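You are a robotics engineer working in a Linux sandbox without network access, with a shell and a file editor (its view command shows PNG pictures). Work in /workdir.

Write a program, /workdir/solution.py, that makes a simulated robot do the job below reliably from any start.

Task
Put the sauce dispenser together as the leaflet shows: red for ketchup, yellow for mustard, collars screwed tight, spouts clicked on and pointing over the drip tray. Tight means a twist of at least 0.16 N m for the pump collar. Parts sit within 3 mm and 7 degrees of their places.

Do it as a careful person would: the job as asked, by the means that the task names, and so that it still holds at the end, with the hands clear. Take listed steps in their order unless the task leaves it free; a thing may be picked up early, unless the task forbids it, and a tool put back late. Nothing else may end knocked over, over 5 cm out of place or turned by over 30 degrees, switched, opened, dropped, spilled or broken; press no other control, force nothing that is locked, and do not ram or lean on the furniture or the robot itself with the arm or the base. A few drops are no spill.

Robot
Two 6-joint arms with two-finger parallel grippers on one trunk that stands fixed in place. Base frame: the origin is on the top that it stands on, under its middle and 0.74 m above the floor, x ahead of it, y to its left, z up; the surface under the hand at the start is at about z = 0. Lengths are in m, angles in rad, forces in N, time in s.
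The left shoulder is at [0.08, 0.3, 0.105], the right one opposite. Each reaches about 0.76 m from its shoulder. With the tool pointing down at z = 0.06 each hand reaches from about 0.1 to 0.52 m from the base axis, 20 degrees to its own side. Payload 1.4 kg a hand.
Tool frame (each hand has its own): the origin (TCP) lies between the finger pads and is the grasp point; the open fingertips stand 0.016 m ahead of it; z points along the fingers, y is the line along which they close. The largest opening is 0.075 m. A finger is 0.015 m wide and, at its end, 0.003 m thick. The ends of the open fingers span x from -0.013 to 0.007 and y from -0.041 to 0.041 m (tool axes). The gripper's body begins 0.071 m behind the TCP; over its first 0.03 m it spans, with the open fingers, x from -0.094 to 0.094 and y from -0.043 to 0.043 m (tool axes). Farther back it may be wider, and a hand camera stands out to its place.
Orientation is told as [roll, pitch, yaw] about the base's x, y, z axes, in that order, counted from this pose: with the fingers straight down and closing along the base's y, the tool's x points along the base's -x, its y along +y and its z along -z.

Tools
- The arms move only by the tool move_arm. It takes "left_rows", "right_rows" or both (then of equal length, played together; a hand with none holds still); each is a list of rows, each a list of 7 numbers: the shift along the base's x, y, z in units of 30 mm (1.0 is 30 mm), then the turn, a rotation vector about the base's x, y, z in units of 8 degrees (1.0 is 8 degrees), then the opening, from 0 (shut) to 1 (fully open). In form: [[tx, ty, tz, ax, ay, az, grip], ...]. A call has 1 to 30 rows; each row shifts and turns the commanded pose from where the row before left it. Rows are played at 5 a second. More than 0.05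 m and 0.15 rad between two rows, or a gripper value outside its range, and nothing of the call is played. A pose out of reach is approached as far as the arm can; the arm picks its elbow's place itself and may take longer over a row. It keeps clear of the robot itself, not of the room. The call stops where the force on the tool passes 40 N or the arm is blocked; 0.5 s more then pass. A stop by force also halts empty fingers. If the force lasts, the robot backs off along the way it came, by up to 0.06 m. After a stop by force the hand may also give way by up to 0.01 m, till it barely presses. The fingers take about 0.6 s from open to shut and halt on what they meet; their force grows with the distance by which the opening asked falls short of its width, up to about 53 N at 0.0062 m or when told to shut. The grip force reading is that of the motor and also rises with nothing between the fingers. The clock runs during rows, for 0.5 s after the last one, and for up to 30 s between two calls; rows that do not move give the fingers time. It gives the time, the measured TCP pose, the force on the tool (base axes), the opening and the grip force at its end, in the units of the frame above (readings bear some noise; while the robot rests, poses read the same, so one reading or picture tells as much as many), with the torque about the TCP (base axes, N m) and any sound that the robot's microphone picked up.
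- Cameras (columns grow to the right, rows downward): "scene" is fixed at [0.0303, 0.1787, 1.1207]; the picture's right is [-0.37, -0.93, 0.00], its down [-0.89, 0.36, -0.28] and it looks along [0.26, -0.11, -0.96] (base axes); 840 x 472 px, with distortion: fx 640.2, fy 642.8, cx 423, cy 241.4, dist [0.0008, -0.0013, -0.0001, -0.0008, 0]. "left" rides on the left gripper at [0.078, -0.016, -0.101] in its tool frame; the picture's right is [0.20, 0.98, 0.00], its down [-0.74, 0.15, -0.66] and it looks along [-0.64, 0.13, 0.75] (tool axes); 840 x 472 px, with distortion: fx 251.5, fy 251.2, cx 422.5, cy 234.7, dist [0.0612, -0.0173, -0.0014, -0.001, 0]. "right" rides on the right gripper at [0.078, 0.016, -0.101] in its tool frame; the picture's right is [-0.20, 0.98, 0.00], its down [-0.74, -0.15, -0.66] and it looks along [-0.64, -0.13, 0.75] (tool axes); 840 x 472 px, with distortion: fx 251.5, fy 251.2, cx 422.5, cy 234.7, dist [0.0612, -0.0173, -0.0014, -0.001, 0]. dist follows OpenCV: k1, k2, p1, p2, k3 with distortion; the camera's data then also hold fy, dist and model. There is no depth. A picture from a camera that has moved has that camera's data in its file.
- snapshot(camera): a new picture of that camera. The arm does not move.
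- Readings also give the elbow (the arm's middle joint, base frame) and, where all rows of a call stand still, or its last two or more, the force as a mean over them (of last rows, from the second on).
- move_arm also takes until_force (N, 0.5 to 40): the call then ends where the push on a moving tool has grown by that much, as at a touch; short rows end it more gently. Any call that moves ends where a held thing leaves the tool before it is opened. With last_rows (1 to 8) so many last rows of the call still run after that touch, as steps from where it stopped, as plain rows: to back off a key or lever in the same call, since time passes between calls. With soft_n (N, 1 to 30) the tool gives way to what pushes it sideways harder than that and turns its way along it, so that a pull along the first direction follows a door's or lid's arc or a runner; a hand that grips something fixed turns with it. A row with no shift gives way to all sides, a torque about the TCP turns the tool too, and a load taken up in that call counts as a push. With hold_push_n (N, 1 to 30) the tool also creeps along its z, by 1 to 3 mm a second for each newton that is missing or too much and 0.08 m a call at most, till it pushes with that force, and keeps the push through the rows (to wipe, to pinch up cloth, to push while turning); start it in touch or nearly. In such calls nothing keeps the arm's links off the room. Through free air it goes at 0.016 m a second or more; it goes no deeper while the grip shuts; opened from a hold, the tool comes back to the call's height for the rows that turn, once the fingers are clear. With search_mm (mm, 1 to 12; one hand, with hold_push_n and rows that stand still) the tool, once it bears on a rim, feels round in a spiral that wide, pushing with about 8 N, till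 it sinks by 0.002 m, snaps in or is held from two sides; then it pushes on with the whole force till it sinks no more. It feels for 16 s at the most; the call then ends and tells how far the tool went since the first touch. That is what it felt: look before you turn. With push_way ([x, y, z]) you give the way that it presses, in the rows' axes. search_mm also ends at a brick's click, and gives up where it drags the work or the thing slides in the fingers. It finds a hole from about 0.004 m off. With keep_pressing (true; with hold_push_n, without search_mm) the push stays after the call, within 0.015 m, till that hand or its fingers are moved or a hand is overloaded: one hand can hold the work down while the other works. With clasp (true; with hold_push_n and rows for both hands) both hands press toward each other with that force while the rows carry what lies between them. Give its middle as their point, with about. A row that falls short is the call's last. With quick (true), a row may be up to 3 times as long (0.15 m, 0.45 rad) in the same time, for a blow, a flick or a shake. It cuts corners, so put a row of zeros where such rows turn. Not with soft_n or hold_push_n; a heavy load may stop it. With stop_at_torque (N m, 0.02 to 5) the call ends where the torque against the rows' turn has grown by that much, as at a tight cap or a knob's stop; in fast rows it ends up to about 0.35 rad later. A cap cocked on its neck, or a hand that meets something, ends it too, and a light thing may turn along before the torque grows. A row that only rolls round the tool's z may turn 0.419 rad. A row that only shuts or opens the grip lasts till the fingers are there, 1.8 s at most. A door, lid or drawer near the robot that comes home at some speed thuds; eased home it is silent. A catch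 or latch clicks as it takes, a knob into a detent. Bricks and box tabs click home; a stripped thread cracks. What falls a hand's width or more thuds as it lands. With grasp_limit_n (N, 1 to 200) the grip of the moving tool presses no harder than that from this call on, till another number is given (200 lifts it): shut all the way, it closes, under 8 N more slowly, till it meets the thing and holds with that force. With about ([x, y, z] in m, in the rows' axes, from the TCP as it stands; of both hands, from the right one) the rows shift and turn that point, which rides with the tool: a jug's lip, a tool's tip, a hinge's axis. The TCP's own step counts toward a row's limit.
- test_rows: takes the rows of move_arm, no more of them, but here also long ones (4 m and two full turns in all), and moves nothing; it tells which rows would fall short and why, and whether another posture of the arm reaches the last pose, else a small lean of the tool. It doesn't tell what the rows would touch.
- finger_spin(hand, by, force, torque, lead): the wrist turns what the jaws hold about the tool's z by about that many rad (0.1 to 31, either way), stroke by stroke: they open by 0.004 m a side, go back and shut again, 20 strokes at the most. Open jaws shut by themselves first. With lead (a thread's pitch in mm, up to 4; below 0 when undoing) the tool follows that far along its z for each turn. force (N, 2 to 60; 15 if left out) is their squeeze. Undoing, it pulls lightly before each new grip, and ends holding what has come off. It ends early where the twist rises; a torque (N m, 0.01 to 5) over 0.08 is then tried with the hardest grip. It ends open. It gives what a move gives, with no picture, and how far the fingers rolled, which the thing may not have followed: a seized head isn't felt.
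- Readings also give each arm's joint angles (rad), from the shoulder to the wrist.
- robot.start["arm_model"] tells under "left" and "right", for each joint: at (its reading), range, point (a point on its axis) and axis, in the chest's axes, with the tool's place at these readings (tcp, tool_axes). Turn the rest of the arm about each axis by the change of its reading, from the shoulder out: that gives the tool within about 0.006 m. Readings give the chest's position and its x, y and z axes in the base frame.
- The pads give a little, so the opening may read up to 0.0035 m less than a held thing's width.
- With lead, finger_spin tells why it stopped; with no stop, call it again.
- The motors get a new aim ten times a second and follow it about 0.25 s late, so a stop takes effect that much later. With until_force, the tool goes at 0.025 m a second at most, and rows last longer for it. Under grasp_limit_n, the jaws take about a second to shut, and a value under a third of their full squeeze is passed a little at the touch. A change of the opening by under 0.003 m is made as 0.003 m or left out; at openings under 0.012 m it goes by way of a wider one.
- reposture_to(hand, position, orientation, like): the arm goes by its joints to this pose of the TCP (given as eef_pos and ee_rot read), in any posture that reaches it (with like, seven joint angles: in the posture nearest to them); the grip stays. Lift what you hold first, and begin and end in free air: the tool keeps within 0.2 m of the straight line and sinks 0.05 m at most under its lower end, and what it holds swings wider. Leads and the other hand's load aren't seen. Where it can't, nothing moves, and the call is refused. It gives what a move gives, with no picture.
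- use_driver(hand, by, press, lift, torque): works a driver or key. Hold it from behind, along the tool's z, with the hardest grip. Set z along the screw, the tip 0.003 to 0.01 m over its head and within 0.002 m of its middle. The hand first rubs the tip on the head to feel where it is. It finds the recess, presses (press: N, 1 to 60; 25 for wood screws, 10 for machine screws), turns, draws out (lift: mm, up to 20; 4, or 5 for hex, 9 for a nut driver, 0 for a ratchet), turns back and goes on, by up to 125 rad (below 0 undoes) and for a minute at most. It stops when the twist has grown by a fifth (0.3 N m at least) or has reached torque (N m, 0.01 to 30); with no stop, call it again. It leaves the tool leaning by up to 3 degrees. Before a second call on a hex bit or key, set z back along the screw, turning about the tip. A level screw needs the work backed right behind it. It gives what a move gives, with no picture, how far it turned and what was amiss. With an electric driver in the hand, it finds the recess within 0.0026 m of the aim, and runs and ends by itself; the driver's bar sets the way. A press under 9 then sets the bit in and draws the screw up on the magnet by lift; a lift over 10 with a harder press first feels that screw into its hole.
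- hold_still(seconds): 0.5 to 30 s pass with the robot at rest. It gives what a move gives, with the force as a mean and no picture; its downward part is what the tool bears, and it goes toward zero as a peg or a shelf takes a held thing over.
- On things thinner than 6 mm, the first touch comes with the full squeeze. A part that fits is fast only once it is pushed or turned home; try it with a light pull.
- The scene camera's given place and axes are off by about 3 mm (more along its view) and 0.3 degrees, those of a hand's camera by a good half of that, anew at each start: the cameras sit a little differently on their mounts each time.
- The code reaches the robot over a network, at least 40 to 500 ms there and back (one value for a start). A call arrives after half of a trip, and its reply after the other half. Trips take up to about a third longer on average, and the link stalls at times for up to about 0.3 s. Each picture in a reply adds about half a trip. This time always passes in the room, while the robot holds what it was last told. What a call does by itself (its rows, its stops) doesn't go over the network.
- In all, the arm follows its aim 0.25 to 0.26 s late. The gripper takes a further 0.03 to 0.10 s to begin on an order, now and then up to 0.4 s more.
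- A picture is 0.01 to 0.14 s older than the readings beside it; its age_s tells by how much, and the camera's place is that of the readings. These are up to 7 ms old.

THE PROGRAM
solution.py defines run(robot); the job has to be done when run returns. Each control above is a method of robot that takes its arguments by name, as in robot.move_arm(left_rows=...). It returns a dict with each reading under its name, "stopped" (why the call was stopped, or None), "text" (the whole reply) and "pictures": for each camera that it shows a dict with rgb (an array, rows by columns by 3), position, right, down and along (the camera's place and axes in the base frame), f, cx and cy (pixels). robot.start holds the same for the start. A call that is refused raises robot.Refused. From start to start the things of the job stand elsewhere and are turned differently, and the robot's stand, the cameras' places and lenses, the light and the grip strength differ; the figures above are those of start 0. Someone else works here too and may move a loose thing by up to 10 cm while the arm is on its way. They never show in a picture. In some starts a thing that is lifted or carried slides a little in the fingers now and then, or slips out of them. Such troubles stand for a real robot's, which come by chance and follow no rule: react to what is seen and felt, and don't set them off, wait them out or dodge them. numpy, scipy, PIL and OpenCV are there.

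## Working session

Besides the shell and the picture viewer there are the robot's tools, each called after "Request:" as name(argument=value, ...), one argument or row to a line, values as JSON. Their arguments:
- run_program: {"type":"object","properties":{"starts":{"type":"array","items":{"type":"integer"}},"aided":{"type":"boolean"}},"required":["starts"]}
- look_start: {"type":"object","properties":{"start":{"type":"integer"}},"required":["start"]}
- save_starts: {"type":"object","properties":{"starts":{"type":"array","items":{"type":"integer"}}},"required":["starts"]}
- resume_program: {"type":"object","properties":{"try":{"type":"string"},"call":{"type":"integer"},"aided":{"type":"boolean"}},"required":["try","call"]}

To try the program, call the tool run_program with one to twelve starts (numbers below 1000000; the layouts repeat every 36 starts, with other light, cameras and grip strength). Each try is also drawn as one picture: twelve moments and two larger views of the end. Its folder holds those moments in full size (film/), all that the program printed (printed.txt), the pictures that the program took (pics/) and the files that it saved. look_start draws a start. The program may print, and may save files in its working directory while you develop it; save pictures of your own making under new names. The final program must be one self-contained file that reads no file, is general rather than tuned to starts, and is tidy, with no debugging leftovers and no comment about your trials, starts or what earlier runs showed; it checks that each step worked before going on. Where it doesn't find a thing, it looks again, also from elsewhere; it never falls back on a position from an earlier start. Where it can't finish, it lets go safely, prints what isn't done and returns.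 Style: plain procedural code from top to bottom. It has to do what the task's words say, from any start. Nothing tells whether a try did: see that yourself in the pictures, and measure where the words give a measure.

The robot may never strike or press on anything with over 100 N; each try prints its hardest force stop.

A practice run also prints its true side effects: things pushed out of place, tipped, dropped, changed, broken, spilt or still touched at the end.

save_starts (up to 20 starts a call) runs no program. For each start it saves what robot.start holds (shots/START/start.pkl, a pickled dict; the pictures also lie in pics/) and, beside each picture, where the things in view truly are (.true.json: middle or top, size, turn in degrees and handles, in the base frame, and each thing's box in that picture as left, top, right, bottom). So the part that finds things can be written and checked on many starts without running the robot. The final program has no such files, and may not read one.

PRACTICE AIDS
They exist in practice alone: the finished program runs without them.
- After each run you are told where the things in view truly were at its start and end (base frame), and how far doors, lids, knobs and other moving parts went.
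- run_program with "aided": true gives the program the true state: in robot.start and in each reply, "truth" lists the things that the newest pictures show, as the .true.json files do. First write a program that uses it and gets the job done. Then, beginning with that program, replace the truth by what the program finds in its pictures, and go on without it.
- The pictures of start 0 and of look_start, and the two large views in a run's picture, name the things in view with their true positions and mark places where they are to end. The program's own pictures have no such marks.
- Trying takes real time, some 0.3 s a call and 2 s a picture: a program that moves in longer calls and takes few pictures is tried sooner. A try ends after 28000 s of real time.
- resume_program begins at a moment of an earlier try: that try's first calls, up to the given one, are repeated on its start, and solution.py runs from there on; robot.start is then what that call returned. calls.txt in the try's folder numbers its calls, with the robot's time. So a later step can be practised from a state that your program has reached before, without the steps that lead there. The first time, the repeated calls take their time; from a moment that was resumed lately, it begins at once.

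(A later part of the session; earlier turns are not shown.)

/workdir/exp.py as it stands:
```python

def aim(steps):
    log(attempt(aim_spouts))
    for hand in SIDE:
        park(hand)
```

```bash
cd /workdir && ls && wc -l src/* && cat build.py && cat st.sh lv.sh && cat src/a_head* src/b_shapes* src/c_arm*
```

```text
an.py
ba.py
ba2.py
ba3.py
build.py
cal1.pkl
cal2.pkl
cal3.pkl
cal4.pkl
calib.py
cl.py
cm.py
cp.py
crop.py
dev.py
e.py
ed.py
errm.py
exp.py
exp1.py
exp_old.py
hv.py
hx.py
hx2.py
jl.py
lg.py
lv.sh
maps.py
mont.py
o1.txt
o2.txt
off.py
old
picks.pkl
pics
pl.py
rel.py
rp.py
runs
shots
show.py
sl.py
solution.py
src
st.sh
start0
sv.py
t.py
t1.py
t2.py
t3.py
t4.py
t5.py
tr.py
v
why.py
    74 src/a_head.py
   168 src/b_shapes.py
   111 src/c_arm.py
   164 src/d_motion.py
   246 src/e_sight.py
   144 src/f_plan.py
   315 src/g_find.py
   130 src/h_calib.py
   190 src/i_grasp.py
   677 src/j_handle.py
   175 src/k_job.py
  2394 total
"""build.py final | dev [RUN CALL [function in exp.py]]"""
import sys,glob,os
def source(dev,resume=None):
    s=''.join(open(f).read() for f in sorted(glob.glob('/workdir/src/*.py')))
    if not dev: return ''.join(l for l in s.splitlines(True) if '#DEV' not in l)
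    return s+open('/workdir/dev.py').read()+f'\nRESUME = {resume!r}\n'+f"STEPS[:] = STEPS[:{os.environ.get('N', 13)}]\n"+(open('/workdir/exp.py').read() if resume and len(resume)>2 else '')
if __name__=='__main__':
    a=sys.argv[2:]
    s=source(sys.argv[1]=='dev',(a[0],int(a[1]),*a[2:]) if a else None); compile(s,'solution.py','exec')
    open('/workdir/solution.py','w').write(s); print(len(s.splitlines()),'lines')
#!/bin/bash
# st.sh RUNPREFIX : one line per start
for d in runs/$1_*; do
  echo "$(basename $d) $(tail -n1 $d/dbg.txt | cut -c1-40) done $(grep -c DONE $d/dbg.txt) | $(grep 'SETBACK\|Error' $d/dbg.txt | sed -E 's/^\[([0-9]+) [0-9]+s\] SETBACK (the )?/\1 /' | cut -c1-42 | head -${2:-8} | tr '\n' ';')"
done
#!/bin/bash
# lv.sh RUN FROM TO [exclude pattern]
awk -v a=$2 -v b=$3 '{n=substr($1,2)+0; if(n>=a&&n<=b) print}' runs/$1/dbg.txt | grep -v "None stops so far\|${4:-  found}" | sed -E 's/array//g; s/ +/ /g; s/pump //' | cut -c1-190
"""Assembles the sauce dispenser in the leaflet's order.

Poses are 4x4 matrices in a frame whose z = 0 is the table top. The scene camera maps
the table, the hand cameras calibrate the arms on that map, and every part is then
picked, lined up over its place by sight, fitted and checked.
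"""
from itertools import combinations
from types import SimpleNamespace

import cv2
import numpy as np
from scipy import ndimage
from scipy.linalg import block_diag
from scipy.spatial.transform import Rotation

MM, DEG = 0.001, np.pi / 180
SIDE, OTHER = {"left": 1.0, "right": -1.0}, {"left": "right", "right": "left"}
S = SimpleNamespace()  # all that the program knows about the robot and the table


# ---------------------------------------------------------------- geometry

def shift(x=0.0, y=0.0, z=0.0):
    T = np.tile(np.eye(4), np.broadcast(x, y, z).shape + (1, 1))
    T[..., 0, 3], T[..., 1, 3], T[..., 2, 3] = x, y, z
    return T


def turn(axis, angle):
    i, j = {"x": (1, 2), "y": (2, 0), "z": (0, 1)}[axis]
    T = np.tile(np.eye(4), np.shape(angle) + (1, 1))
    T[..., i, i] = T[..., j, j] = np.cos(angle)
    T[..., j, i], T[..., i, j] = np.sin(angle), -np.sin(angle)
    return T


def pose(place, axes):
    T = shift(*place)
    T[:3, :3] = axes
    return T


def apply(T, points):
    return points @ np.swapaxes(T[..., :3, :3], -1, -2) + (T[..., None, :3, 3] if T.ndim > 2 else T[:3, 3])


def nudged(T, step):
    """T shifted by step[:3] and turned about its own origin by step[3:], in the outer axes."""
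    return pose(T[:3, 3] + step[:3], cv2.Rodrigues(np.array(step[3:], float))[0] @ T[:3, :3])


def difference(T, origin):
    """The step that nudges origin to T."""
    return np.r_[T[:3, 3] - origin[:3, 3], Rotation.from_matrix(T[:3, :3] @ origin[:3, :3].T).as_rotvec()]


def axes_along(direction):
    z = direction / norm(direction)
    x = np.cross([0, 1, 0] if abs(z[1]) < 0.9 else [1, 0, 0], z)
    x /= norm(x)
    return np.array([x, np.cross(z, x), z]).T


def heading(T):
    return np.arctan2(T[1, 0], T[0, 0])


def leaning(T):
    return np.arccos(np.clip(T[2, 2], -1, 1))


inv, norm = np.linalg.inv, np.linalg.norm
DOWN = turn("y", np.pi)


# ---------------------------------------------------------------- the parts' shapes (mm)

def solid(form, T, size):
    return SimpleNamespace(form=form, T=T, back=inv(T), size=np.array(size, float) * MM)


def cylinder(radius, z0, z1, x=0, y=0, top=None):
    return solid("cylinder", shift(x * MM, y * MM, z0 * MM), [radius, top or radius, z1 - z0])


def tube(radius, a, b):
    along = np.subtract(b, a)
    return solid("cylinder", pose(np.multiply(a, MM), axes_along(along)), [radius, radius, norm(along)])


def box(low, high):
    return solid("box", shift(*np.add(low, high) / 2 * MM), np.subtract(high, low) / 2)


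def ring(radius, z, x=0, y=0):
    return solid("ring", shift(x * MM, y * MM, z * MM), [radius])


def rim(x, y, z):
    return solid("rim", shift(z=z * MM), [x, y, 0])


SHAPES = {
    "dispenser": [box([-115, -18.4, 0], [115, 81.6, 90]), box([-99.7, -81.5, 0], [99.7, -18.4, 10.3])]
    + [s for x in (-60, 60) for s in (cylinder(24, 90, 104, x, 31.6), ring(18.4, 104, x, 31.6))],
    "tray": [box([-93.6, -23.6, 2.5], [93.6, 23.6, 22]), rim(92, 22, 22)],
    "barrel": [cylinder(18, 2.3, 75), cylinder(23, 75, 79), cylinder(18, 79, 97), ring(13.9, 97),
               cylinder(15.8, 0, 2.3, top=18)],
    "ball": [solid("sphere", shift(z=9.5 * MM), [9.5])],
    "spring": [cylinder(12.7, 0.3, 39.7)],
    "plunger": [cylinder(10.8, 0, 2.3, top=13), cylinder(13, 2.3, 16), cylinder(6.8, 16, 78), cylinder(6.8, 78, 80, top=5)],
    "collar": [cylinder(29, 0, 18.7), cylinder(29, 18.7, 23, top=23.7), cylinder(23.7, 23, 40), ring(7.4, 40)],
    "spout": [cylinder(17, 0, 26), cylinder(17, 26, 30, top=14), tube(4.2, [0, 0, 19.5], [0, -73, 19.5]),
              tube(4.2, [0, -73, 19.5], [0, -81, 9.3])],
    "rest": [box([-50, -20, 0], [50, 20, 14])],
}
NOZZLE = np.r_[np.linspace([0, -22, 19.5], [0, -70, 19.5], 13), np.linspace([0, -74, 18], [0, -79, 12], 3)] * MM  # its middle line
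LABELS = {"red": box([-105, -18.7, 50], [-15, -18.4, 75]), "yellow": box([15, -18.7, 50], [105, -18.4, 75])}
SHAPES["dispenser"] += LABELS.values()
PLACES = {"front": shift(0, -51.7 * MM), "red": shift(-60 * MM, 31.6 * MM), "yellow": shift(60 * MM, 31.6 * MM)}

ANGLES = (np.arange(48) + 0.5) * 2 * np.pi / 48
CIRCLE = np.c_[np.cos(ANGLES), np.sin(ANGLES), 0 * ANGLES]
CORNERS = np.array([[x, y, z] for x in (-1, 1) for y in (-1, 1) for z in (-1, 1)], float)
BOX_EDGES = [(a, b) for a in CORNERS for b in CORNERS if (b >= a).all() and (b - a).sum() == 2]
RIM_EDGES = [(a, b) for a, b in BOX_EDGES if b[2] < 0]


def corners(s):
    """Points whose convex hull is the solid."""
    if s.form == "box":
        return apply(s.T, np.vstack([np.linspace(a, b, 9) for a, b in BOX_EDGES]) * s.size)
    if s.form == "sphere":
        return apply(s.T, np.vstack([CIRCLE[::3] * np.cos(a) + [0, 0, np.sin(a)] for a in np.arange(-3, 4) / 2]) * s.size)
    return apply(s.T, np.vstack([CIRCLE[::2] * s.size[0], CIRCLE[::2] * s.size[1] + [0, 0, s.size[2]]]))


SOLIDS = {kind: [s for s in shape if s.form not in ("ring", "rim")] for kind, shape in SHAPES.items()}  # the others are mere edges
HULLS = {kind: [corners(s) for s in solids] for kind, solids in SOLIDS.items()}
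POINTS = {kind: np.vstack(hulls) for kind, hulls in HULLS.items()}
MIDDLE = {kind: (points.min(0) + points.max(0)) / 2 for kind, points in POINTS.items()}
RADIUS = {kind: norm(points - MIDDLE[kind], axis=1).max() for kind, points in POINTS.items()}


def on_its_side(kind, slope):
    T = turn("y", (90 - slope) * DEG) @ shift(*-MIDDLE[kind])
    return shift(z=-apply(T, POINTS[kind])[:, 2].min()) @ T


LYING = {kind: on_its_side(kind, slope) for kind, slope in (("barrel", 3.9), ("plunger", -5.7), ("spring", 0), ("collar", 0))}


def distance_to(kind, points):
    """Signed distance of points (in the part's frame) from the part."""
    nearest = np.full(points.shape[:-1], np.inf)
    for s in SOLIDS[kind]:
        p = apply(s.back, points)
        if s.form == "box":
            d = abs(p) - s.size
        elif s.form == "sphere":
            d = norm(p, axis=-1, keepdims=True) - s.size
        else:
            d = np.stack([norm(p[..., :2], axis=-1) - s.size[:2].max(), abs(p[..., 2] - s.size[2] / 2) - s.size[2] / 2], -1)
        nearest = np.minimum(nearest, norm(np.maximum(d, 0), axis=-1) + np.minimum(d.max(-1), 0))
    return nearest


def hides(kind, points, eye):
    """Which points the part hides from the eye (all in the part's frame)."""
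    hidden = np.zeros(len(points), bool)
    for s in SOLIDS[kind]:
        p = apply(s.back, points)
        ray = apply(s.back, eye) - p + 1e-12
        enter, leave = np.zeros(len(p)), np.ones(len(p))
        slabs = []
        if s.form == "box":
            slabs = [(k, 2e-5 - s.size[k], s.size[k] - 2e-5) for k in range(3)]
        else:
            n = 3 if s.form == "sphere" else 2
            a, b = (ray[:, :n] ** 2).sum(1), (p[:, :n] * ray[:, :n]).sum(1)
            root = np.sqrt(np.maximum(b * b - a * ((p[:, :n] ** 2).sum(1) - (s.size[:2].min() - 2e-4) ** 2), 0))
            enter, leave = np.maximum(enter, (-b - root) / a), np.minimum(leave, (root - b) / a)
            if n == 2:
                slabs = [(2, 2e-5, s.size[2] - 2e-5)]
        for k, low, high in slabs:
            t0, t1 = (low - p[:, k]) / ray[:, k], (high - p[:, k]) / ray[:, k]
            enter, leave = np.maximum(enter, np.minimum(t0, t1)), np.minimum(leave, np.maximum(t0, t1))
        hidden |= leave > enter + 1e-6
    return hidden


def mirrored_horizon(eye):
    """On a mirror ball of radius 1: the border of the part that doesn't show the table."""
    normals = eye / norm(eye) + CIRCLE
    return normals / norm(normals, axis=1, keepdims=True)


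def outline(kind, eye):
    """The part's edges and silhouette as seen from the eye: points, and steps to their neighbours."""
    points, steps = [], []
    for s in SHAPES[kind]:
        e = apply(s.back, eye)
        rings, lines = [], []
        if s.form == "ring":
            rings = [CIRCLE * s.size]
        elif s.form == "sphere":
            rings = [mirrored_horizon(e) * s.size]
        elif s.form in ("box", "rim"):
            lines = np.array(BOX_EDGES if s.form == "box" else RIM_EDGES) * s.size
        else:
            rings = [CIRCLE * s.size[0], CIRCLE * s.size[1] + [0, 0, s.size[2]]]
            for side in (-1, 1):
                a = np.arctan2(e[1], e[0]) + side * np.arccos(min(1, s.size[0] / (norm(e[:2]) + 1e-9)))
                out = np.array([np.cos(a), np.sin(a), 0])
                lines.append((out * s.size[0], out * s.size[1] + [0, 0, s.size[2]]))
        for r in rings:
            points.append(apply(s.T, r))
            steps.append((np.roll(r, -1, 0) - np.roll(r, 1, 0)) / 2 @ s.T[:3, :3].T)
        for a, b in lines:
            n = min(int(norm(b - a) / (2.5 * MM)), 40)
            if n:
                points.append(apply(s.T, a + (b - a) * (np.arange(n)[:, None] + 0.5) / n))
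                steps.append(np.tile(s.T[:3, :3] @ (b - a) / n, (n, 1)))
    return np.vstack(points), np.vstack(steps)


def new_thing(kind, colour):
    """state is loose, held or fitted; a fitted part has a place, and a seat in the dispenser's frame."""
    return SimpleNamespace(kind=kind, colour=colour, T=np.eye(4), state="loose", place=None, may_lie=False, sought=False)


def middle_of(thing):
    return apply(thing.T, MIDDLE[thing.kind])


def lowest(thing):
    return apply(thing.T, POINTS[thing.kind])[:, 2].min()


def lying(T):
    return leaning(T) > 45 * DEG


# ---------------------------------------------------------------- the arms

# Joints: base, shoulder, elbow, wrist pitch, wrist yaw, roll.
SHOULDER, UPPER_ARM, FOREARM, FOREARM_BEND, WRIST = shift(0.02, 0, 0.1053), 0.264, 0.2522, 0.2405, 0.0742
TCP_ON_WRIST = shift(0.0445, 0, 0.166)
JOINT_LOW = np.array([-2.58, -1.535, 0.3, -1.535, -1.535, -2.059])
JOINT_HIGH = np.array([2.58, 2.059, 3.05, 1.535, 1.535, 2.059])
FRICTION = np.array([6.5, 22, 17, 22, 15, 11]) * 1e-3  # how far a moving joint trails its command
DROOP = np.array([0, -4, 1, -1, 0, 0]) * 1e-3  # where the command lies when friction bears nothing
KICK = np.array([14, 40, 31, 39, 30, 24]) * 1e-3  # the short pulse that just frees a joint
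JUMP = np.array([3, 3.5, 4, 2.5, 2, 2.5]) * 1e-3  # how unevenly it then moves
STIFFNESS = np.array([80, 80, 80, 10, 10, 10.0])
SAG = np.array([0.4, 0.4, 0.7]) * DEG
FULL_OPENING = 0.075
# Calibration of an arm: joint offsets, shift of its base, shift and turn of its camera.
ARM_DOUBT = np.r_[np.array([0.5, 0.5, 0.5, 3, 3, 3]) * DEG, [15 * MM] * 3, [1.5 * MM] * 3, [0.2 * DEG] * 3]


def base_of(hand):
    return np.array([0.06, 0.3 * SIDE[hand], 0.0])


def links(hand, q):
    """Frames at the shoulder, the elbow, the wrist's pitch joint, its middle, and the tool."""
    shoulder = shift(*base_of(hand)) @ turn("z", q[..., 0]) @ SHOULDER @ turn("y", q[..., 1])
    elbow = shoulder @ shift(z=UPPER_ARM) @ turn("y", q[..., 2] - FOREARM_BEND)
    pitch = elbow @ shift(z=FOREARM) @ turn("y", q[..., 3] + FOREARM_BEND)
    wrist = pitch @ shift(z=WRIST)
    return shoulder, elbow, pitch, wrist, wrist @ turn("x", -q[..., 4]) @ turn("z", -q[..., 5]) @ TCP_ON_WRIST


def solve_joints(hand, T):
    """Inverse of links(). For a pose out of reach, the elbow comes out beyond its range."""
    w = (T @ inv(TCP_ON_WRIST))[..., :3, 3] - base_of(hand)
    swing = np.arctan2(w[..., 1], w[..., 0])
    local = turn("z", -swing) @ T
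    pitch = np.arctan2(local[..., 0, 2], local[..., 2, 2]) % (2 * np.pi)
    x = np.hypot(w[..., 0], w[..., 1]) - SHOULDER[0, 3] - WRIST * np.sin(pitch)
    z = w[..., 2] - SHOULDER[2, 3] - WRIST * np.cos(pitch)
    cosine = (x * x + z * z - UPPER_ARM ** 2 - FOREARM ** 2) / (2 * UPPER_ARM * FOREARM)
    bend = np.arccos(np.clip(cosine, -1, 1))
    lift = np.arctan2(x, z) - np.arctan2(FOREARM * np.sin(bend), UPPER_ARM + FOREARM * np.cos(bend))
    return np.stack([swing, lift, bend + FOREARM_BEND, pitch - lift - bend - FOREARM_BEND,
                     np.arcsin(np.clip(local[..., 1, 2], -1, 1)), -np.arctan2(local[..., 1, 0], local[..., 1, 1])], -1)


def joint_room(q):
    return np.minimum(q - JOINT_LOW, JOINT_HIGH - q).min(-1)


def joint_error(q, calibration):
    """True joint angles less the read ones."""
    lever = np.sin(np.cumsum(q[..., 1:4], -1) - [0, FOREARM_BEND, 0])
    error = np.zeros(q.shape) + calibration[:6]
    error[..., 1:4] += SAG * lever @ np.array([[0.6, 0, 0], [0.4, 1, 0], [0, 0, 1]])
    return error


def true_links(hand, q, calibration=None):
    calibration = S.calibration[hand] if calibration is None else calibration
    base = S.slack[hand] @ shift(*calibration[6:9])
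    return [base @ T for T in links(hand, q + joint_error(q, calibration))]


def tool_at(hand, q):
    return true_links(hand, q)[-1]


def joints_for(hand, T):
    """The joint readings at which the tool truly stands at T."""
    calibration = S.calibration[hand]
    q = solve_joints(hand, shift(*-calibration[6:9]) @ inv(S.slack[hand]) @ T)
    return q - joint_error(q - joint_error(q, calibration), calibration)


def camera_at(hand, q, calibration):
    return true_links(hand, q, calibration)[-1] @ nudged(S.mount[hand], calibration[9:])


def jacobian(hand, point):
    """How a point that rides on the tool shifts and turns with each joint."""
    frames = tool_at(hand, S.q[hand] + np.vstack([np.zeros(6), np.eye(6) * 1e-5])) @ shift(*point)
    return np.array([difference(T, frames[0]) for T in frames[1:]]).T / 1e-5


# Balls (x, y, z, radius in mm) that fill the robot. A finger's y counts from its pad.
FINGER_BALLS = np.array([[2, 1, 12, 4], [2, 1, 3, 5], [-7, 1, 2, 5], [1, 2, -12, 7], [-14, 2, -12, 7],
                         [-2, 5, -28, 10], [-20, 5, -28, 10], [-5, 10, -45, 13], [-28, 10, -45, 13],
                         [-7, 12, -60, 14], [-30, 12, -60, 14], [-55, 12, -62, 14]]) * MM
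BODY_BALLS = np.array([[x, y, -80, 18] for x in (-10, -44, -78) for y in (-28, 0, 28)]
                      + [[-44.5, 0, z, 34] for z in (-112, -140, -170)]
                      + [[84, -17, -107, 17], [52, -12, -114, 11], [25, -8, -120, 11], [0, -4, -125, 11]]) * MM
LINK_BALLS = [np.array(balls) * MM for balls in (
    [[0, 0, -50, 48], [0, 0, 0, 50], [0, 0, 60, 42], [0, 0, 115, 38], [0, 0, 170, 42], [0, 0, 220, 52]],
    [[0, 0, 0, 54], [-40, 0, 40, 45], [-45, 0, 90, 38], [-32, 0, 140, 36], [-18, 0, 190, 38]],
    [[0, 0, 0, 46]], [[-55, 0, -5, 42]])]
ARM_BALL_COUNT = sum(len(balls) for balls in LINK_BALLS)
TRUNK_BALLS = np.array([[0, 0, 15, 52]] + [[min(0, (100 - z) * 0.325), 0, z, 42 if z < 120 else 30] for z in range(60, 900, 30)]) * MM


def hand_balls(hand, opening):
    finger = FINGER_BALLS + [0, opening / 2, 0, 0]
    return np.vstack([finger, finger * [1, -1, 1, 1], BODY_BALLS * [1, SIDE[hand], 1, 1]])


def arm_balls(hand, q, on_tool):
    groups = LINK_BALLS + [on_tool]
    centres = [apply(T, balls[:, :3]) for T, balls in zip(true_links(hand, q), groups)]
    return np.concatenate(centres, -2), np.concatenate([balls[:, 3] for balls in groups])
```

```bash
cd /workdir && cat src/d_motion* src/e_sight*
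```

```text
# ---------------------------------------------------------------- moving

def read_pose(reply, hand):
    axes = Rotation.from_euler("xyz", reply[hand + "_ee_rot"]).as_matrix()
    return pose(reply[hand + "_eef_pos"], axes) @ DOWN


def take_readings(reply):
    S.reply = reply
    S.snaps += "snap" in reply["text"] or "click" in reply["text"]
    for hand in SIDE:
        S.q[hand] = solve_joints(hand, read_pose(reply, hand))
        S.opening[hand] = reply[hand + "_opening"]
        if S.held[hand]:
            S.held[hand].T = tool_now(hand) @ S.held[hand].in_hand


def begin(robot):
    S.robot, S.snaps, S.scene_error, S.room = robot, 0, np.zeros(6), np.ones(MAP_SIZE)
    S.things, S.missing, S.ghosts, S.failed = [], [new_thing(*wanted) for wanted in WANTED], [], []
    S.dispenser = S.missing[0]
    S.q, S.opening, S.held, S.synced = {}, {}, dict.fromkeys(SIDE), dict.fromkeys(SIDE, False)
    S.grip = dict.fromkeys(SIDE, 1.0)
    S.kick = {hand: np.array([KICK, KICK]) for hand in SIDE}
    S.calibration = {hand: np.zeros(15) for hand in SIDE}
    S.slack = {hand: np.eye(4) for hand in SIDE}  # what the last picture showed of an arm's remaining error
    take_readings(robot.start)
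    S.home, S.command = dict(S.q), dict(S.q)
    S.mount = {hand: inv(read_pose(robot.start, hand)) @ camera_pose(robot.start["pictures"][hand]) for hand in SIDE}


def tool_now(hand):
    return tool_at(hand, S.q[hand])


def rows_through(hand, commands):
    """Rows of move_arm that take the commanded joint angles through the given ones."""
    rows, before = [], S.command[hand]
    for q in np.clip(commands, JOINT_LOW + 0.004, JOINT_HIGH - 0.004):
        for count in range(1, 200):
            poses = links(hand, np.linspace(before, q, count + 1))[-1]
            shifts = np.diff(poses[:, :3, 3], axis=0)
            turns = Rotation.from_matrix(poses[1:, :3, :3] @ np.swapaxes(poses[:-1, :3, :3], 1, 2)).as_rotvec()
            if norm(shifts, axis=1).max() < 0.048 and norm(turns, axis=1).max() < 0.145:
                break
        rows += np.c_[shifts / 0.03, turns / (8 * DEG), [S.grip[hand]] * count].tolist()
        before = q
    S.command[hand] = before
    return rows


def send(hand, commands, **options):
    """Plays joint commands. False if the call was cut short; the command is then no longer known."""
    rows = rows_through(hand, commands)
    for k in range(0, len(rows), 30):
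        take_readings(S.robot.move_arm(**{hand + "_rows": rows[k:k + 30]}, **options))
        astray = k + 30 >= len(rows) and abs(S.q[hand] - S.command[hand]).max() > 0.35
        if S.reply["stopped"] or "would meet" in S.reply["text"] or astray:
            S.command, S.synced = dict(S.q), dict.fromkeys(SIDE, False)
            return False
    return True


def resync(hand):
    """Where the command isn't known: commands the pose that the hand has."""
    if S.synced[hand]:
        return
    q = np.clip(S.q[hand], JOINT_LOW + 0.05, JOINT_HIGH - 0.05)
    T = links(hand, q)[-1]
    angles = Rotation.from_matrix((T @ inv(DOWN))[:3, :3]).as_euler("xyz")
    try:
        take_readings(S.robot.reposture_to(hand=hand, position=T[:3, 3].tolist(), orientation=angles.tolist(),
                                           like=S.reply[hand + "_joint angles"]))
    except S.robot.Refused:
        return
    S.command[hand], S.synced[hand] = q, True


def leading(hand, path):
    """Commands for a path of joint readings, each leading its joint by the friction."""
    before, lead, commands = S.q[hand], np.zeros(6), []
    for q in path:
        moving = abs(q - before) > 2.5e-3
        lead = np.where(moving, np.sign(q - before) * FRICTION, lead)
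        before = np.where(moving, q, before)
        commands.append(q + lead)
    return np.array(commands + commands[-1:]) + DROOP


def follow(hand, path):
    """Moves along a path of joint readings. The last command lies where friction holds the joints best."""
    resync(hand)
    return send(hand, [*leading(hand, path), path[-1] + DROOP])


def relax(hand):
    resync(hand)
    send(hand, [S.q[hand] + DROOP])


def line_to(hand, goal, step=12 * MM):
    """Joint readings along the straight line to the goal, or None if it leaves the arm's reach."""
    start = tool_now(hand)
    whole = difference(goal, start)
    count = int(max(norm(whole[:3]) / step, norm(whole[3:]) / (6 * step))) + 1
    path = joints_for(hand, np.array([nudged(start, whole * min(k / (count - 0.6), 1)) for k in range(1, count + 1)]))
    return path if joint_room(path).min() > -0.03 else None


def glide(hand, goal, step=12 * MM):
    path = line_to(hand, goal, step)
    return path is not None and follow(hand, path)


def pulse(hand, steps):
    """Jogs joints by small steps: a short command past their stiction, then back to rest."""
    resync(hand)
    start, way = S.q[hand], np.sign(steps)
    which = (way > 0).astype(int), np.arange(6)
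    rest = start + DROOP + steps
    send(hand, [rest + way * S.kick[hand][which], rest])
    short = (start + steps - S.q[hand]) * way
    S.kick[hand][which] = np.clip(S.kick[hand][which] + np.clip(0.8 * short, -4e-3, 4e-3), 0.6 * KICK, 1.6 * KICK)


JOINT_SETS = [list(joints) for n in (1, 2, 3, 4) for joints in combinations(range(6), n)]


def trim(hand, goal, point, weights):
    """Brings a point of the tool nearer to where the goal pose has it, by the joints that do so most surely.

    weights (6x6) says how much each part of the error matters.
    """
    J = weights @ jacobian(hand, point)
    wanted = weights @ difference(goal @ shift(*point), tool_now(hand) @ shift(*point))
    options = []
    for joints in JOINT_SETS:
        steps = np.zeros(6)
        steps[joints] = np.linalg.lstsq(J[:, joints], wanted, rcond=None)[0]
        scatter = norm(J, axis=0) * (steps != 0) * (JUMP + 0.2 * abs(steps))
        options.append((norm(J @ steps - wanted) ** 2 + 0.5 * scatter @ scatter, steps))
    steps = min(options, key=lambda option: option[0])[1]
    pulse(hand, steps * min(1, 0.03 / abs(steps).max()))


def settle(hand, goal, within=1.5 * MM, tries=6):
    """Brings the tool to the goal by its readings. Gives by how much it misses it."""
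    weights = np.diag([1, 1, 1, 0.03, 0.03, 0.03])
    for attempt in range(tries + 1):
        miss = norm(weights @ difference(goal, tool_now(hand)))
        if miss < within * (1 + 0.15 * attempt) or attempt == tries:
            return miss
        S.synced[hand] &= attempt != 3
        if miss > 9 * MM:
            glide(hand, goal)
        else:
            trim(hand, goal, np.zeros(3), weights)


def set_grip(hand, opening, force=200):
    S.grip[hand] = float(np.clip(opening / FULL_OPENING, 0, 1))
    take_readings(S.robot.move_arm(**{hand + "_rows": [[0.0] * 6 + [S.grip[hand]]] * 2}, grasp_limit_n=force))


# ---------------------------------------------------------------- pictures

FINGER_HULLS = [np.array(points) * MM for points in (
    [[7, 0, 16], [7, 3, 16], [-4, 0, 15], [-4, 3, 15], [8, 0, -15], [8, 7, -15], [-22, 0, -15], [-22, 7, -15]],
    [[8, 0, -15], [8, 7, -15], [-22, 0, -15], [-22, 7, -15], [8, 25, -53], [8, 26, -70], [8, 0, -70], [-55, 0, -70],
     [-55, 26, -70]])]
BODY_HULL = corners(box([-94, -48, -110], [8, 48, -63]))


def camera_pose(picture):
    axes = np.array([picture["right"], picture["down"], picture["along"]]).T
    return pose(picture["position"], Rotation.from_matrix(axes).as_matrix())


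def project(view, points):
    p = (points - view.T[:3, 3]) @ view.T[:3, :3]
    xy = p[..., :2] / np.maximum(p[..., 2:], 1e-3)
    x, y = xy[..., 0], xy[..., 1]
    k1, k2, p1, p2, k3 = view.dist
    r2 = np.minimum(x * x + y * y, 4.2)
    scale = 1 + r2 * (k1 + r2 * (k2 + r2 * k3))
    bent = np.stack([x * scale + 2 * p1 * x * y + p2 * (r2 + 2 * x * x),
                     y * scale + p1 * (r2 + 2 * y * y) + 2 * p2 * x * y], -1)
    return np.clip(bent * view.f + view.centre, -3000, 3000)


def depth_in(view, points):
    return (points - view.T[:3, 3]) @ view.T[:3, 2]


def at_pixels(image, pixels, outside=0):
    x, y = np.round(pixels[..., 0]).astype(int), np.round(pixels[..., 1]).astype(int)
    inside = (x >= 2) & (y >= 2) & (x < image.shape[1] - 2) & (y < image.shape[0] - 2)
    return np.where(inside, image[y * inside, x * inside], outside)


def paint(mask, pixels, value=1):
    cv2.fillConvexPoly(mask, cv2.convexHull(np.round(pixels * 16).astype(np.int32)), value, shift=4)


def robot_mask(view):
    """The pixels that the robot may cover."""
    mask = np.zeros(view.image.shape[:2], np.uint8)
    groups = [(TRUNK_BALLS[:, :3], TRUNK_BALLS[:, 3])]
    for hand in SIDE:
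        centres, radii = arm_balls(hand, S.q[hand], hand_balls(hand, S.opening[hand]))
        if hand == view.camera:
            tool = view.T @ inv(nudged(S.mount[hand], S.calibration[hand][9:]))
            fingers = [(hull + [0, S.opening[hand] / 2, 0]) * [1, s, 1] for hull in FINGER_HULLS for s in (-1, 1)]
            for hull in fingers + [BODY_HULL]:
                paint(mask, project(view, apply(tool, hull)))
            centres, radii = centres[:6], radii[:6]
        else:
            radii = radii + np.where(np.arange(len(radii)) < ARM_BALL_COUNT, 15, 8) * MM
        groups.append((centres, radii))
        plate = base_of(hand) + CORNERS * [0.04, 0.105, 0.002]
        if depth_in(view, plate).min() > 0.02:
            paint(mask, project(view, plate))
    for centres, radii in groups:
        for centre, radius in zip(centres - view.T[:3, 3], radii):
            if centre @ view.T[:3, 2] > 1.2 * radius:
                rim = CIRCLE[::3] @ axes_along(centre).T * radius / np.sqrt(1 - (radius / norm(centre)) ** 2)
                paint(mask, project(view, view.T[:3, 3] + centre + rim))
    return cv2.dilate(mask, np.ones((3, 3) if view.camera == "scene" else (7, 7))) > 0


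def view_of(camera, picture):
    view = SimpleNamespace(camera=camera, image=cv2.GaussianBlur(picture["rgb"].astype(np.float32), (0, 0), 0.6),
                           f=np.array([picture["f"], picture.get("fy", picture["f"])]),
                           centre=np.array([picture["cx"], picture["cy"]]), dist=picture.get("dist", np.zeros(5)),
                           given=camera_pose(picture), tones=None)
    if camera == "scene":
        view.T = nudged(view.given, S.scene_error)
    else:
        view.q = S.q[camera] = solve_joints(camera, view.given @ inv(S.mount[camera]))
        view.T = camera_at(camera, view.q, S.calibration[camera])
        if S.held[camera]:
            S.held[camera].T = tool_now(camera) @ S.held[camera].in_hand
    view.robot = robot_mask(view)
    view.n = D.n  #DEV
    return view


def look(camera):
    return view_of(camera, S.robot.snapshot(camera=camera)["pictures"][camera])


# ---------------------------------------------------------------- fitting shapes to edges

SWELL = {"spring": 1.0}  # by how many pixels a whole outline may look wider or narrower; a quarter for the rest
TRUST = 0.1  # neighbouring edge points err alike, so each counts for this much of a measurement
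SHINY = ("ball", "spring")  # these mirror their surroundings and show few true edges


def in_the_way(view, points, but):
    """Which points other things hide."""
    eye, hidden = view.T[:3, 3], np.zeros(len(points), bool)
    rays = (points - eye) / norm(points - eye, axis=1, keepdims=True)
    for thing in S.things:
        near = norm(np.cross(rays, middle_of(thing) - eye), axis=1) < RADIUS[thing.kind]
        if thing is not but and near.any():
            back = inv(thing.T)
            hidden[near] |= hides(thing.kind, apply(back, points[near]), apply(back, eye))
    return hidden


def edge_offsets(view, pixels, normals, reach, outermost):
    """Along each normal: the distance to the likeliest edge in the picture, and its strength."""
    pitch = 0.5 if reach <= 6 else 1.0
    along = np.arange(-reach - 1, reach + 1.01, pitch)
    profile = 0
    for side in (-1, 0, 1):
        grid = ((pixels + side * normals[:, ::-1] * [1, -1])[:, None] + along[:, None] * normals[:, None]).astype(np.float32)
        profile = profile + cv2.remap(view.image, grid, None, cv2.INTER_LINEAR, borderMode=cv2.BORDER_REPLICATE) / 3
    slope = norm(profile[:, 2:] - profile[:, :-2], axis=2) / (2 * pitch)
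    before, here, after, along = slope[:, :-2], slope[:, 1:-1], slope[:, 2:], along[2:-2]
    merit = ((here >= before) & (here > after)) * np.sqrt(here)
    merit = np.minimum(merit, 3) * np.exp(along / 2 / reach) if outermost else merit * np.exp(-(along / reach) ** 2)
    best = np.arange(len(pixels)), merit.argmax(1)
    a, b, c = before[best], here[best], after[best]
    return along[best[1]] + pitch * np.clip(0.5 * (a - c) / np.minimum(a - 2 * b + c, -1e-6), -0.5, 0.5), b * (merit[best] > 0)


def sharp_edges(kind, points, steps, eye):
    """Of a part's edges, those with something farther off behind them: its silhouette, and the near inside of the tray's rim."""
    across = np.cross(steps, points - eye)
    sides = (points - eye) @ (across / norm(across, axis=1, keepdims=True)).T
    sharp = np.minimum(sides.max(0), -sides.min(0)) < 0.3 * MM
    if kind == "tray":
        inner = (abs(points[:, :2]) < POINTS[kind].max(0)[:2] - MM).all(1)
        sharp = np.where(inner, across[:, 2] * np.cross(steps, points)[:, 2] < 0, sharp)
    return sharp


def edge_terms(view, thing, pivot, reach):
    """For the thing's visible edges: how they move as it shifts and turns about the pivot, and where the picture has them."""
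    eye = apply(inv(thing.T), view.T[:3, 3])
    local, steps = outline(thing.kind, eye)
    points = apply(thing.T, local)
    pixels = project(view, points)
    seen = ~at_pixels(view.robot, pixels, True)
    if seen.sum() < 8:
        return None
    tangents = (project(view, points + 0.1 * steps @ thing.T[:3, :3].T) - pixels) * 10
    length = norm(tangents, axis=1) + 1e-9
    normals = tangents[:, ::-1] * [1, -1] / length[:, None]
    normals *= np.sign(((pixels - pixels.mean(0)) * normals).sum(1, keepdims=True))
    if thing.kind in ("tray", *SHINY):
        seen &= sharp_edges(thing.kind, local, steps, eye)
    seen[seen] = ~hides(thing.kind, local[seen], eye)
    seen[seen] = ~in_the_way(view, points[seen], thing)
    if seen.sum() < 8:
        return None
    points, pixels, normals = points[seen], pixels[seen], normals[seen]
    pull = np.stack([((project(view, points + 1e-5 * e) - pixels) * normals).sum(1) / 1e-5 for e in np.eye(3)], 1)
    offsets, strength = edge_offsets(view, pixels, normals, reach, thing.kind in SHINY)
    return SimpleNamespace(J=np.c_[pull, np.cross(points - pivot, pull)], offsets=offsets, strength=strength,
                           points=points, pixels=pixels, normals=normals, spacing=np.minimum(length[seen] / 3, 1))


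def all_edges(view, things, pivot, reach):
    found = [terms for terms in (edge_terms(view, thing, pivot, reach) for thing in things) if terms]
    return found and SimpleNamespace(**{name: np.concatenate([getattr(t, name) for t in found]) for name in vars(found[0])})


def edge_scorer(view, things):
    """The things' visible edge points, and a function that rates pixels for them by the edges that the picture has near there."""
    terms = all_edges(view, things, np.zeros(3), 2)
    if not terms:
        return np.zeros((0, 3)), lambda pixels: pixels.sum((-1, -2))
    dx, dy = (cv2.Sobel(view.image, -1, *d) / 8 for d in ((1, 0), (0, 1)))
    maps = [cv2.GaussianBlur(np.minimum(norm(dx * np.cos(a) + dy * np.sin(a), axis=2), 8), (0, 0), 3) for a in np.arange(4) * np.pi / 4]
    maps = np.array([m - across for m, across in zip(maps, maps[2:] + maps[:2])]) * ~view.robot
    bins = np.round(np.arctan2(terms.normals[::2, 1], terms.normals[::2, 0]) * 4 / np.pi).astype(int) % 4

    def rate(pixels):
        x, y = np.moveaxis(np.clip(pixels, 0, np.array(maps.shape[:0:-1]) - 1).astype(int), -1, 0)
        return maps[bins, y, x] @ terms.spacing[::2]

    return terms.points[::2], rate


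def confirmed(found):
    """The share of the expected edges that the picture shows."""
    return sum(t.spacing @ ((abs(t.offsets) < 0.9) & (t.strength > 2.5)) for t in found) / (1 + sum(t.spacing.sum() for t in found))


def robust(terms, residuals, reach):
    return terms.spacing * np.minimum(terms.strength / 8, 1) ** 2 / 0.6 ** 2 / (1 + (residuals / (0.35 * reach)) ** 2) ** 2


def refine(view, things, frame, doubt, start=np.zeros(6), reaches=(5, 3, 2, 2)):
    """The motion that lays the things, moved as one, over the picture's edges.

    doubt is the spread of its shift (mm) and turn (degrees) in the frame's axes, about the
    frame's origin. Also gives the share of the expected edges that the picture then confirms.
    """
    axes = np.kron(np.eye(2), frame[:3, :3])
    swell = SWELL.get(things[0].kind, 0.25)
    belief = block_diag(axes @ np.diag(np.multiply(doubt, [MM] * 3 + [DEG] * 3) ** -2) @ axes.T, swell ** -2)
    moved, x, match = SimpleNamespace(**vars(view)), np.array(start), 0.0
    for reach in reaches:
        moved.T = frame @ inv(nudged(frame, x)) @ view.T
        terms = all_edges(moved, things, frame[:3, 3], reach)
        if not terms:
            break
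        J, step = np.c_[terms.J, np.ones(len(terms.J))], np.zeros(7)
        for _ in range(4):
            weighted = J.T * robust(terms, terms.offsets - J @ step, reach) * TRUST
            step = np.linalg.solve(weighted @ J + belief, weighted @ terms.offsets - belief @ np.r_[x, 0])
        terms.offsets -= np.clip(step[6], -2 * swell, 2 * swell)
        x, match = x + step[:6], confirmed([terms])
    return nudged(frame, x) @ inv(frame), match


def likely_starts(view, things, frame, doubt):
    """Of many motions within about twice the doubt, some unlike ones that lay the things over edges."""
    points, rate = edge_scorer(view, things)
    spread = np.where(np.greater(doubt, 1), doubt, 0) * ([2 * MM] * 3 + [2 * DEG] * 3)
    steps = np.random.default_rng(0).normal(size=(4000, 6)) * spread @ np.kron(np.eye(2), frame[:3, :3].T)
    pixels = project(view, points + steps[:, None, :3] + np.cross(steps[:, None, 3:], points - frame[:3, 3]))
    chosen = []
    for k in np.argsort(-rate(pixels))[:150 if len(points) else 0]:
        if len(chosen) < 8 and all(norm(pixels[k] - pixels[other], axis=1).mean() > 5 for other in chosen):
            chosen.append(k)
    return steps[chosen]


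def refit(view, things, frame, doubt, start, enough=0.65):
    """refine(), but where the fit is poor it is tried again from other starts."""
    fits = [refine(view, things, frame, doubt, start, (7, 4, 2, 2))]
    if fits[0][1] < enough:
        fits += [refine(view, things, frame, np.multiply(doubt, 2), other, (7, 4, 2, 2)) for other in likely_starts(view, things, frame, doubt)]
        log("    refit", things[0].kind, np.round([fit[1] for fit in fits], 2))  #DEV
    best = max(fits, key=lambda fit: fit[1])
    return best if best[1] > fits[0][1] + 0.05 else fits[0]


def fit_near(view, thing, nominal, frame, doubt, enough=0.55):
    """Fits the thing to the picture, from where it is believed to be and drawn toward the nominal pose."""
    start = difference(thing.T @ inv(nominal) @ frame, frame)
    thing.T = nominal
    motion, match = refit(view, [thing], frame, doubt, start, enough)
    thing.T = motion @ nominal
    return match
```

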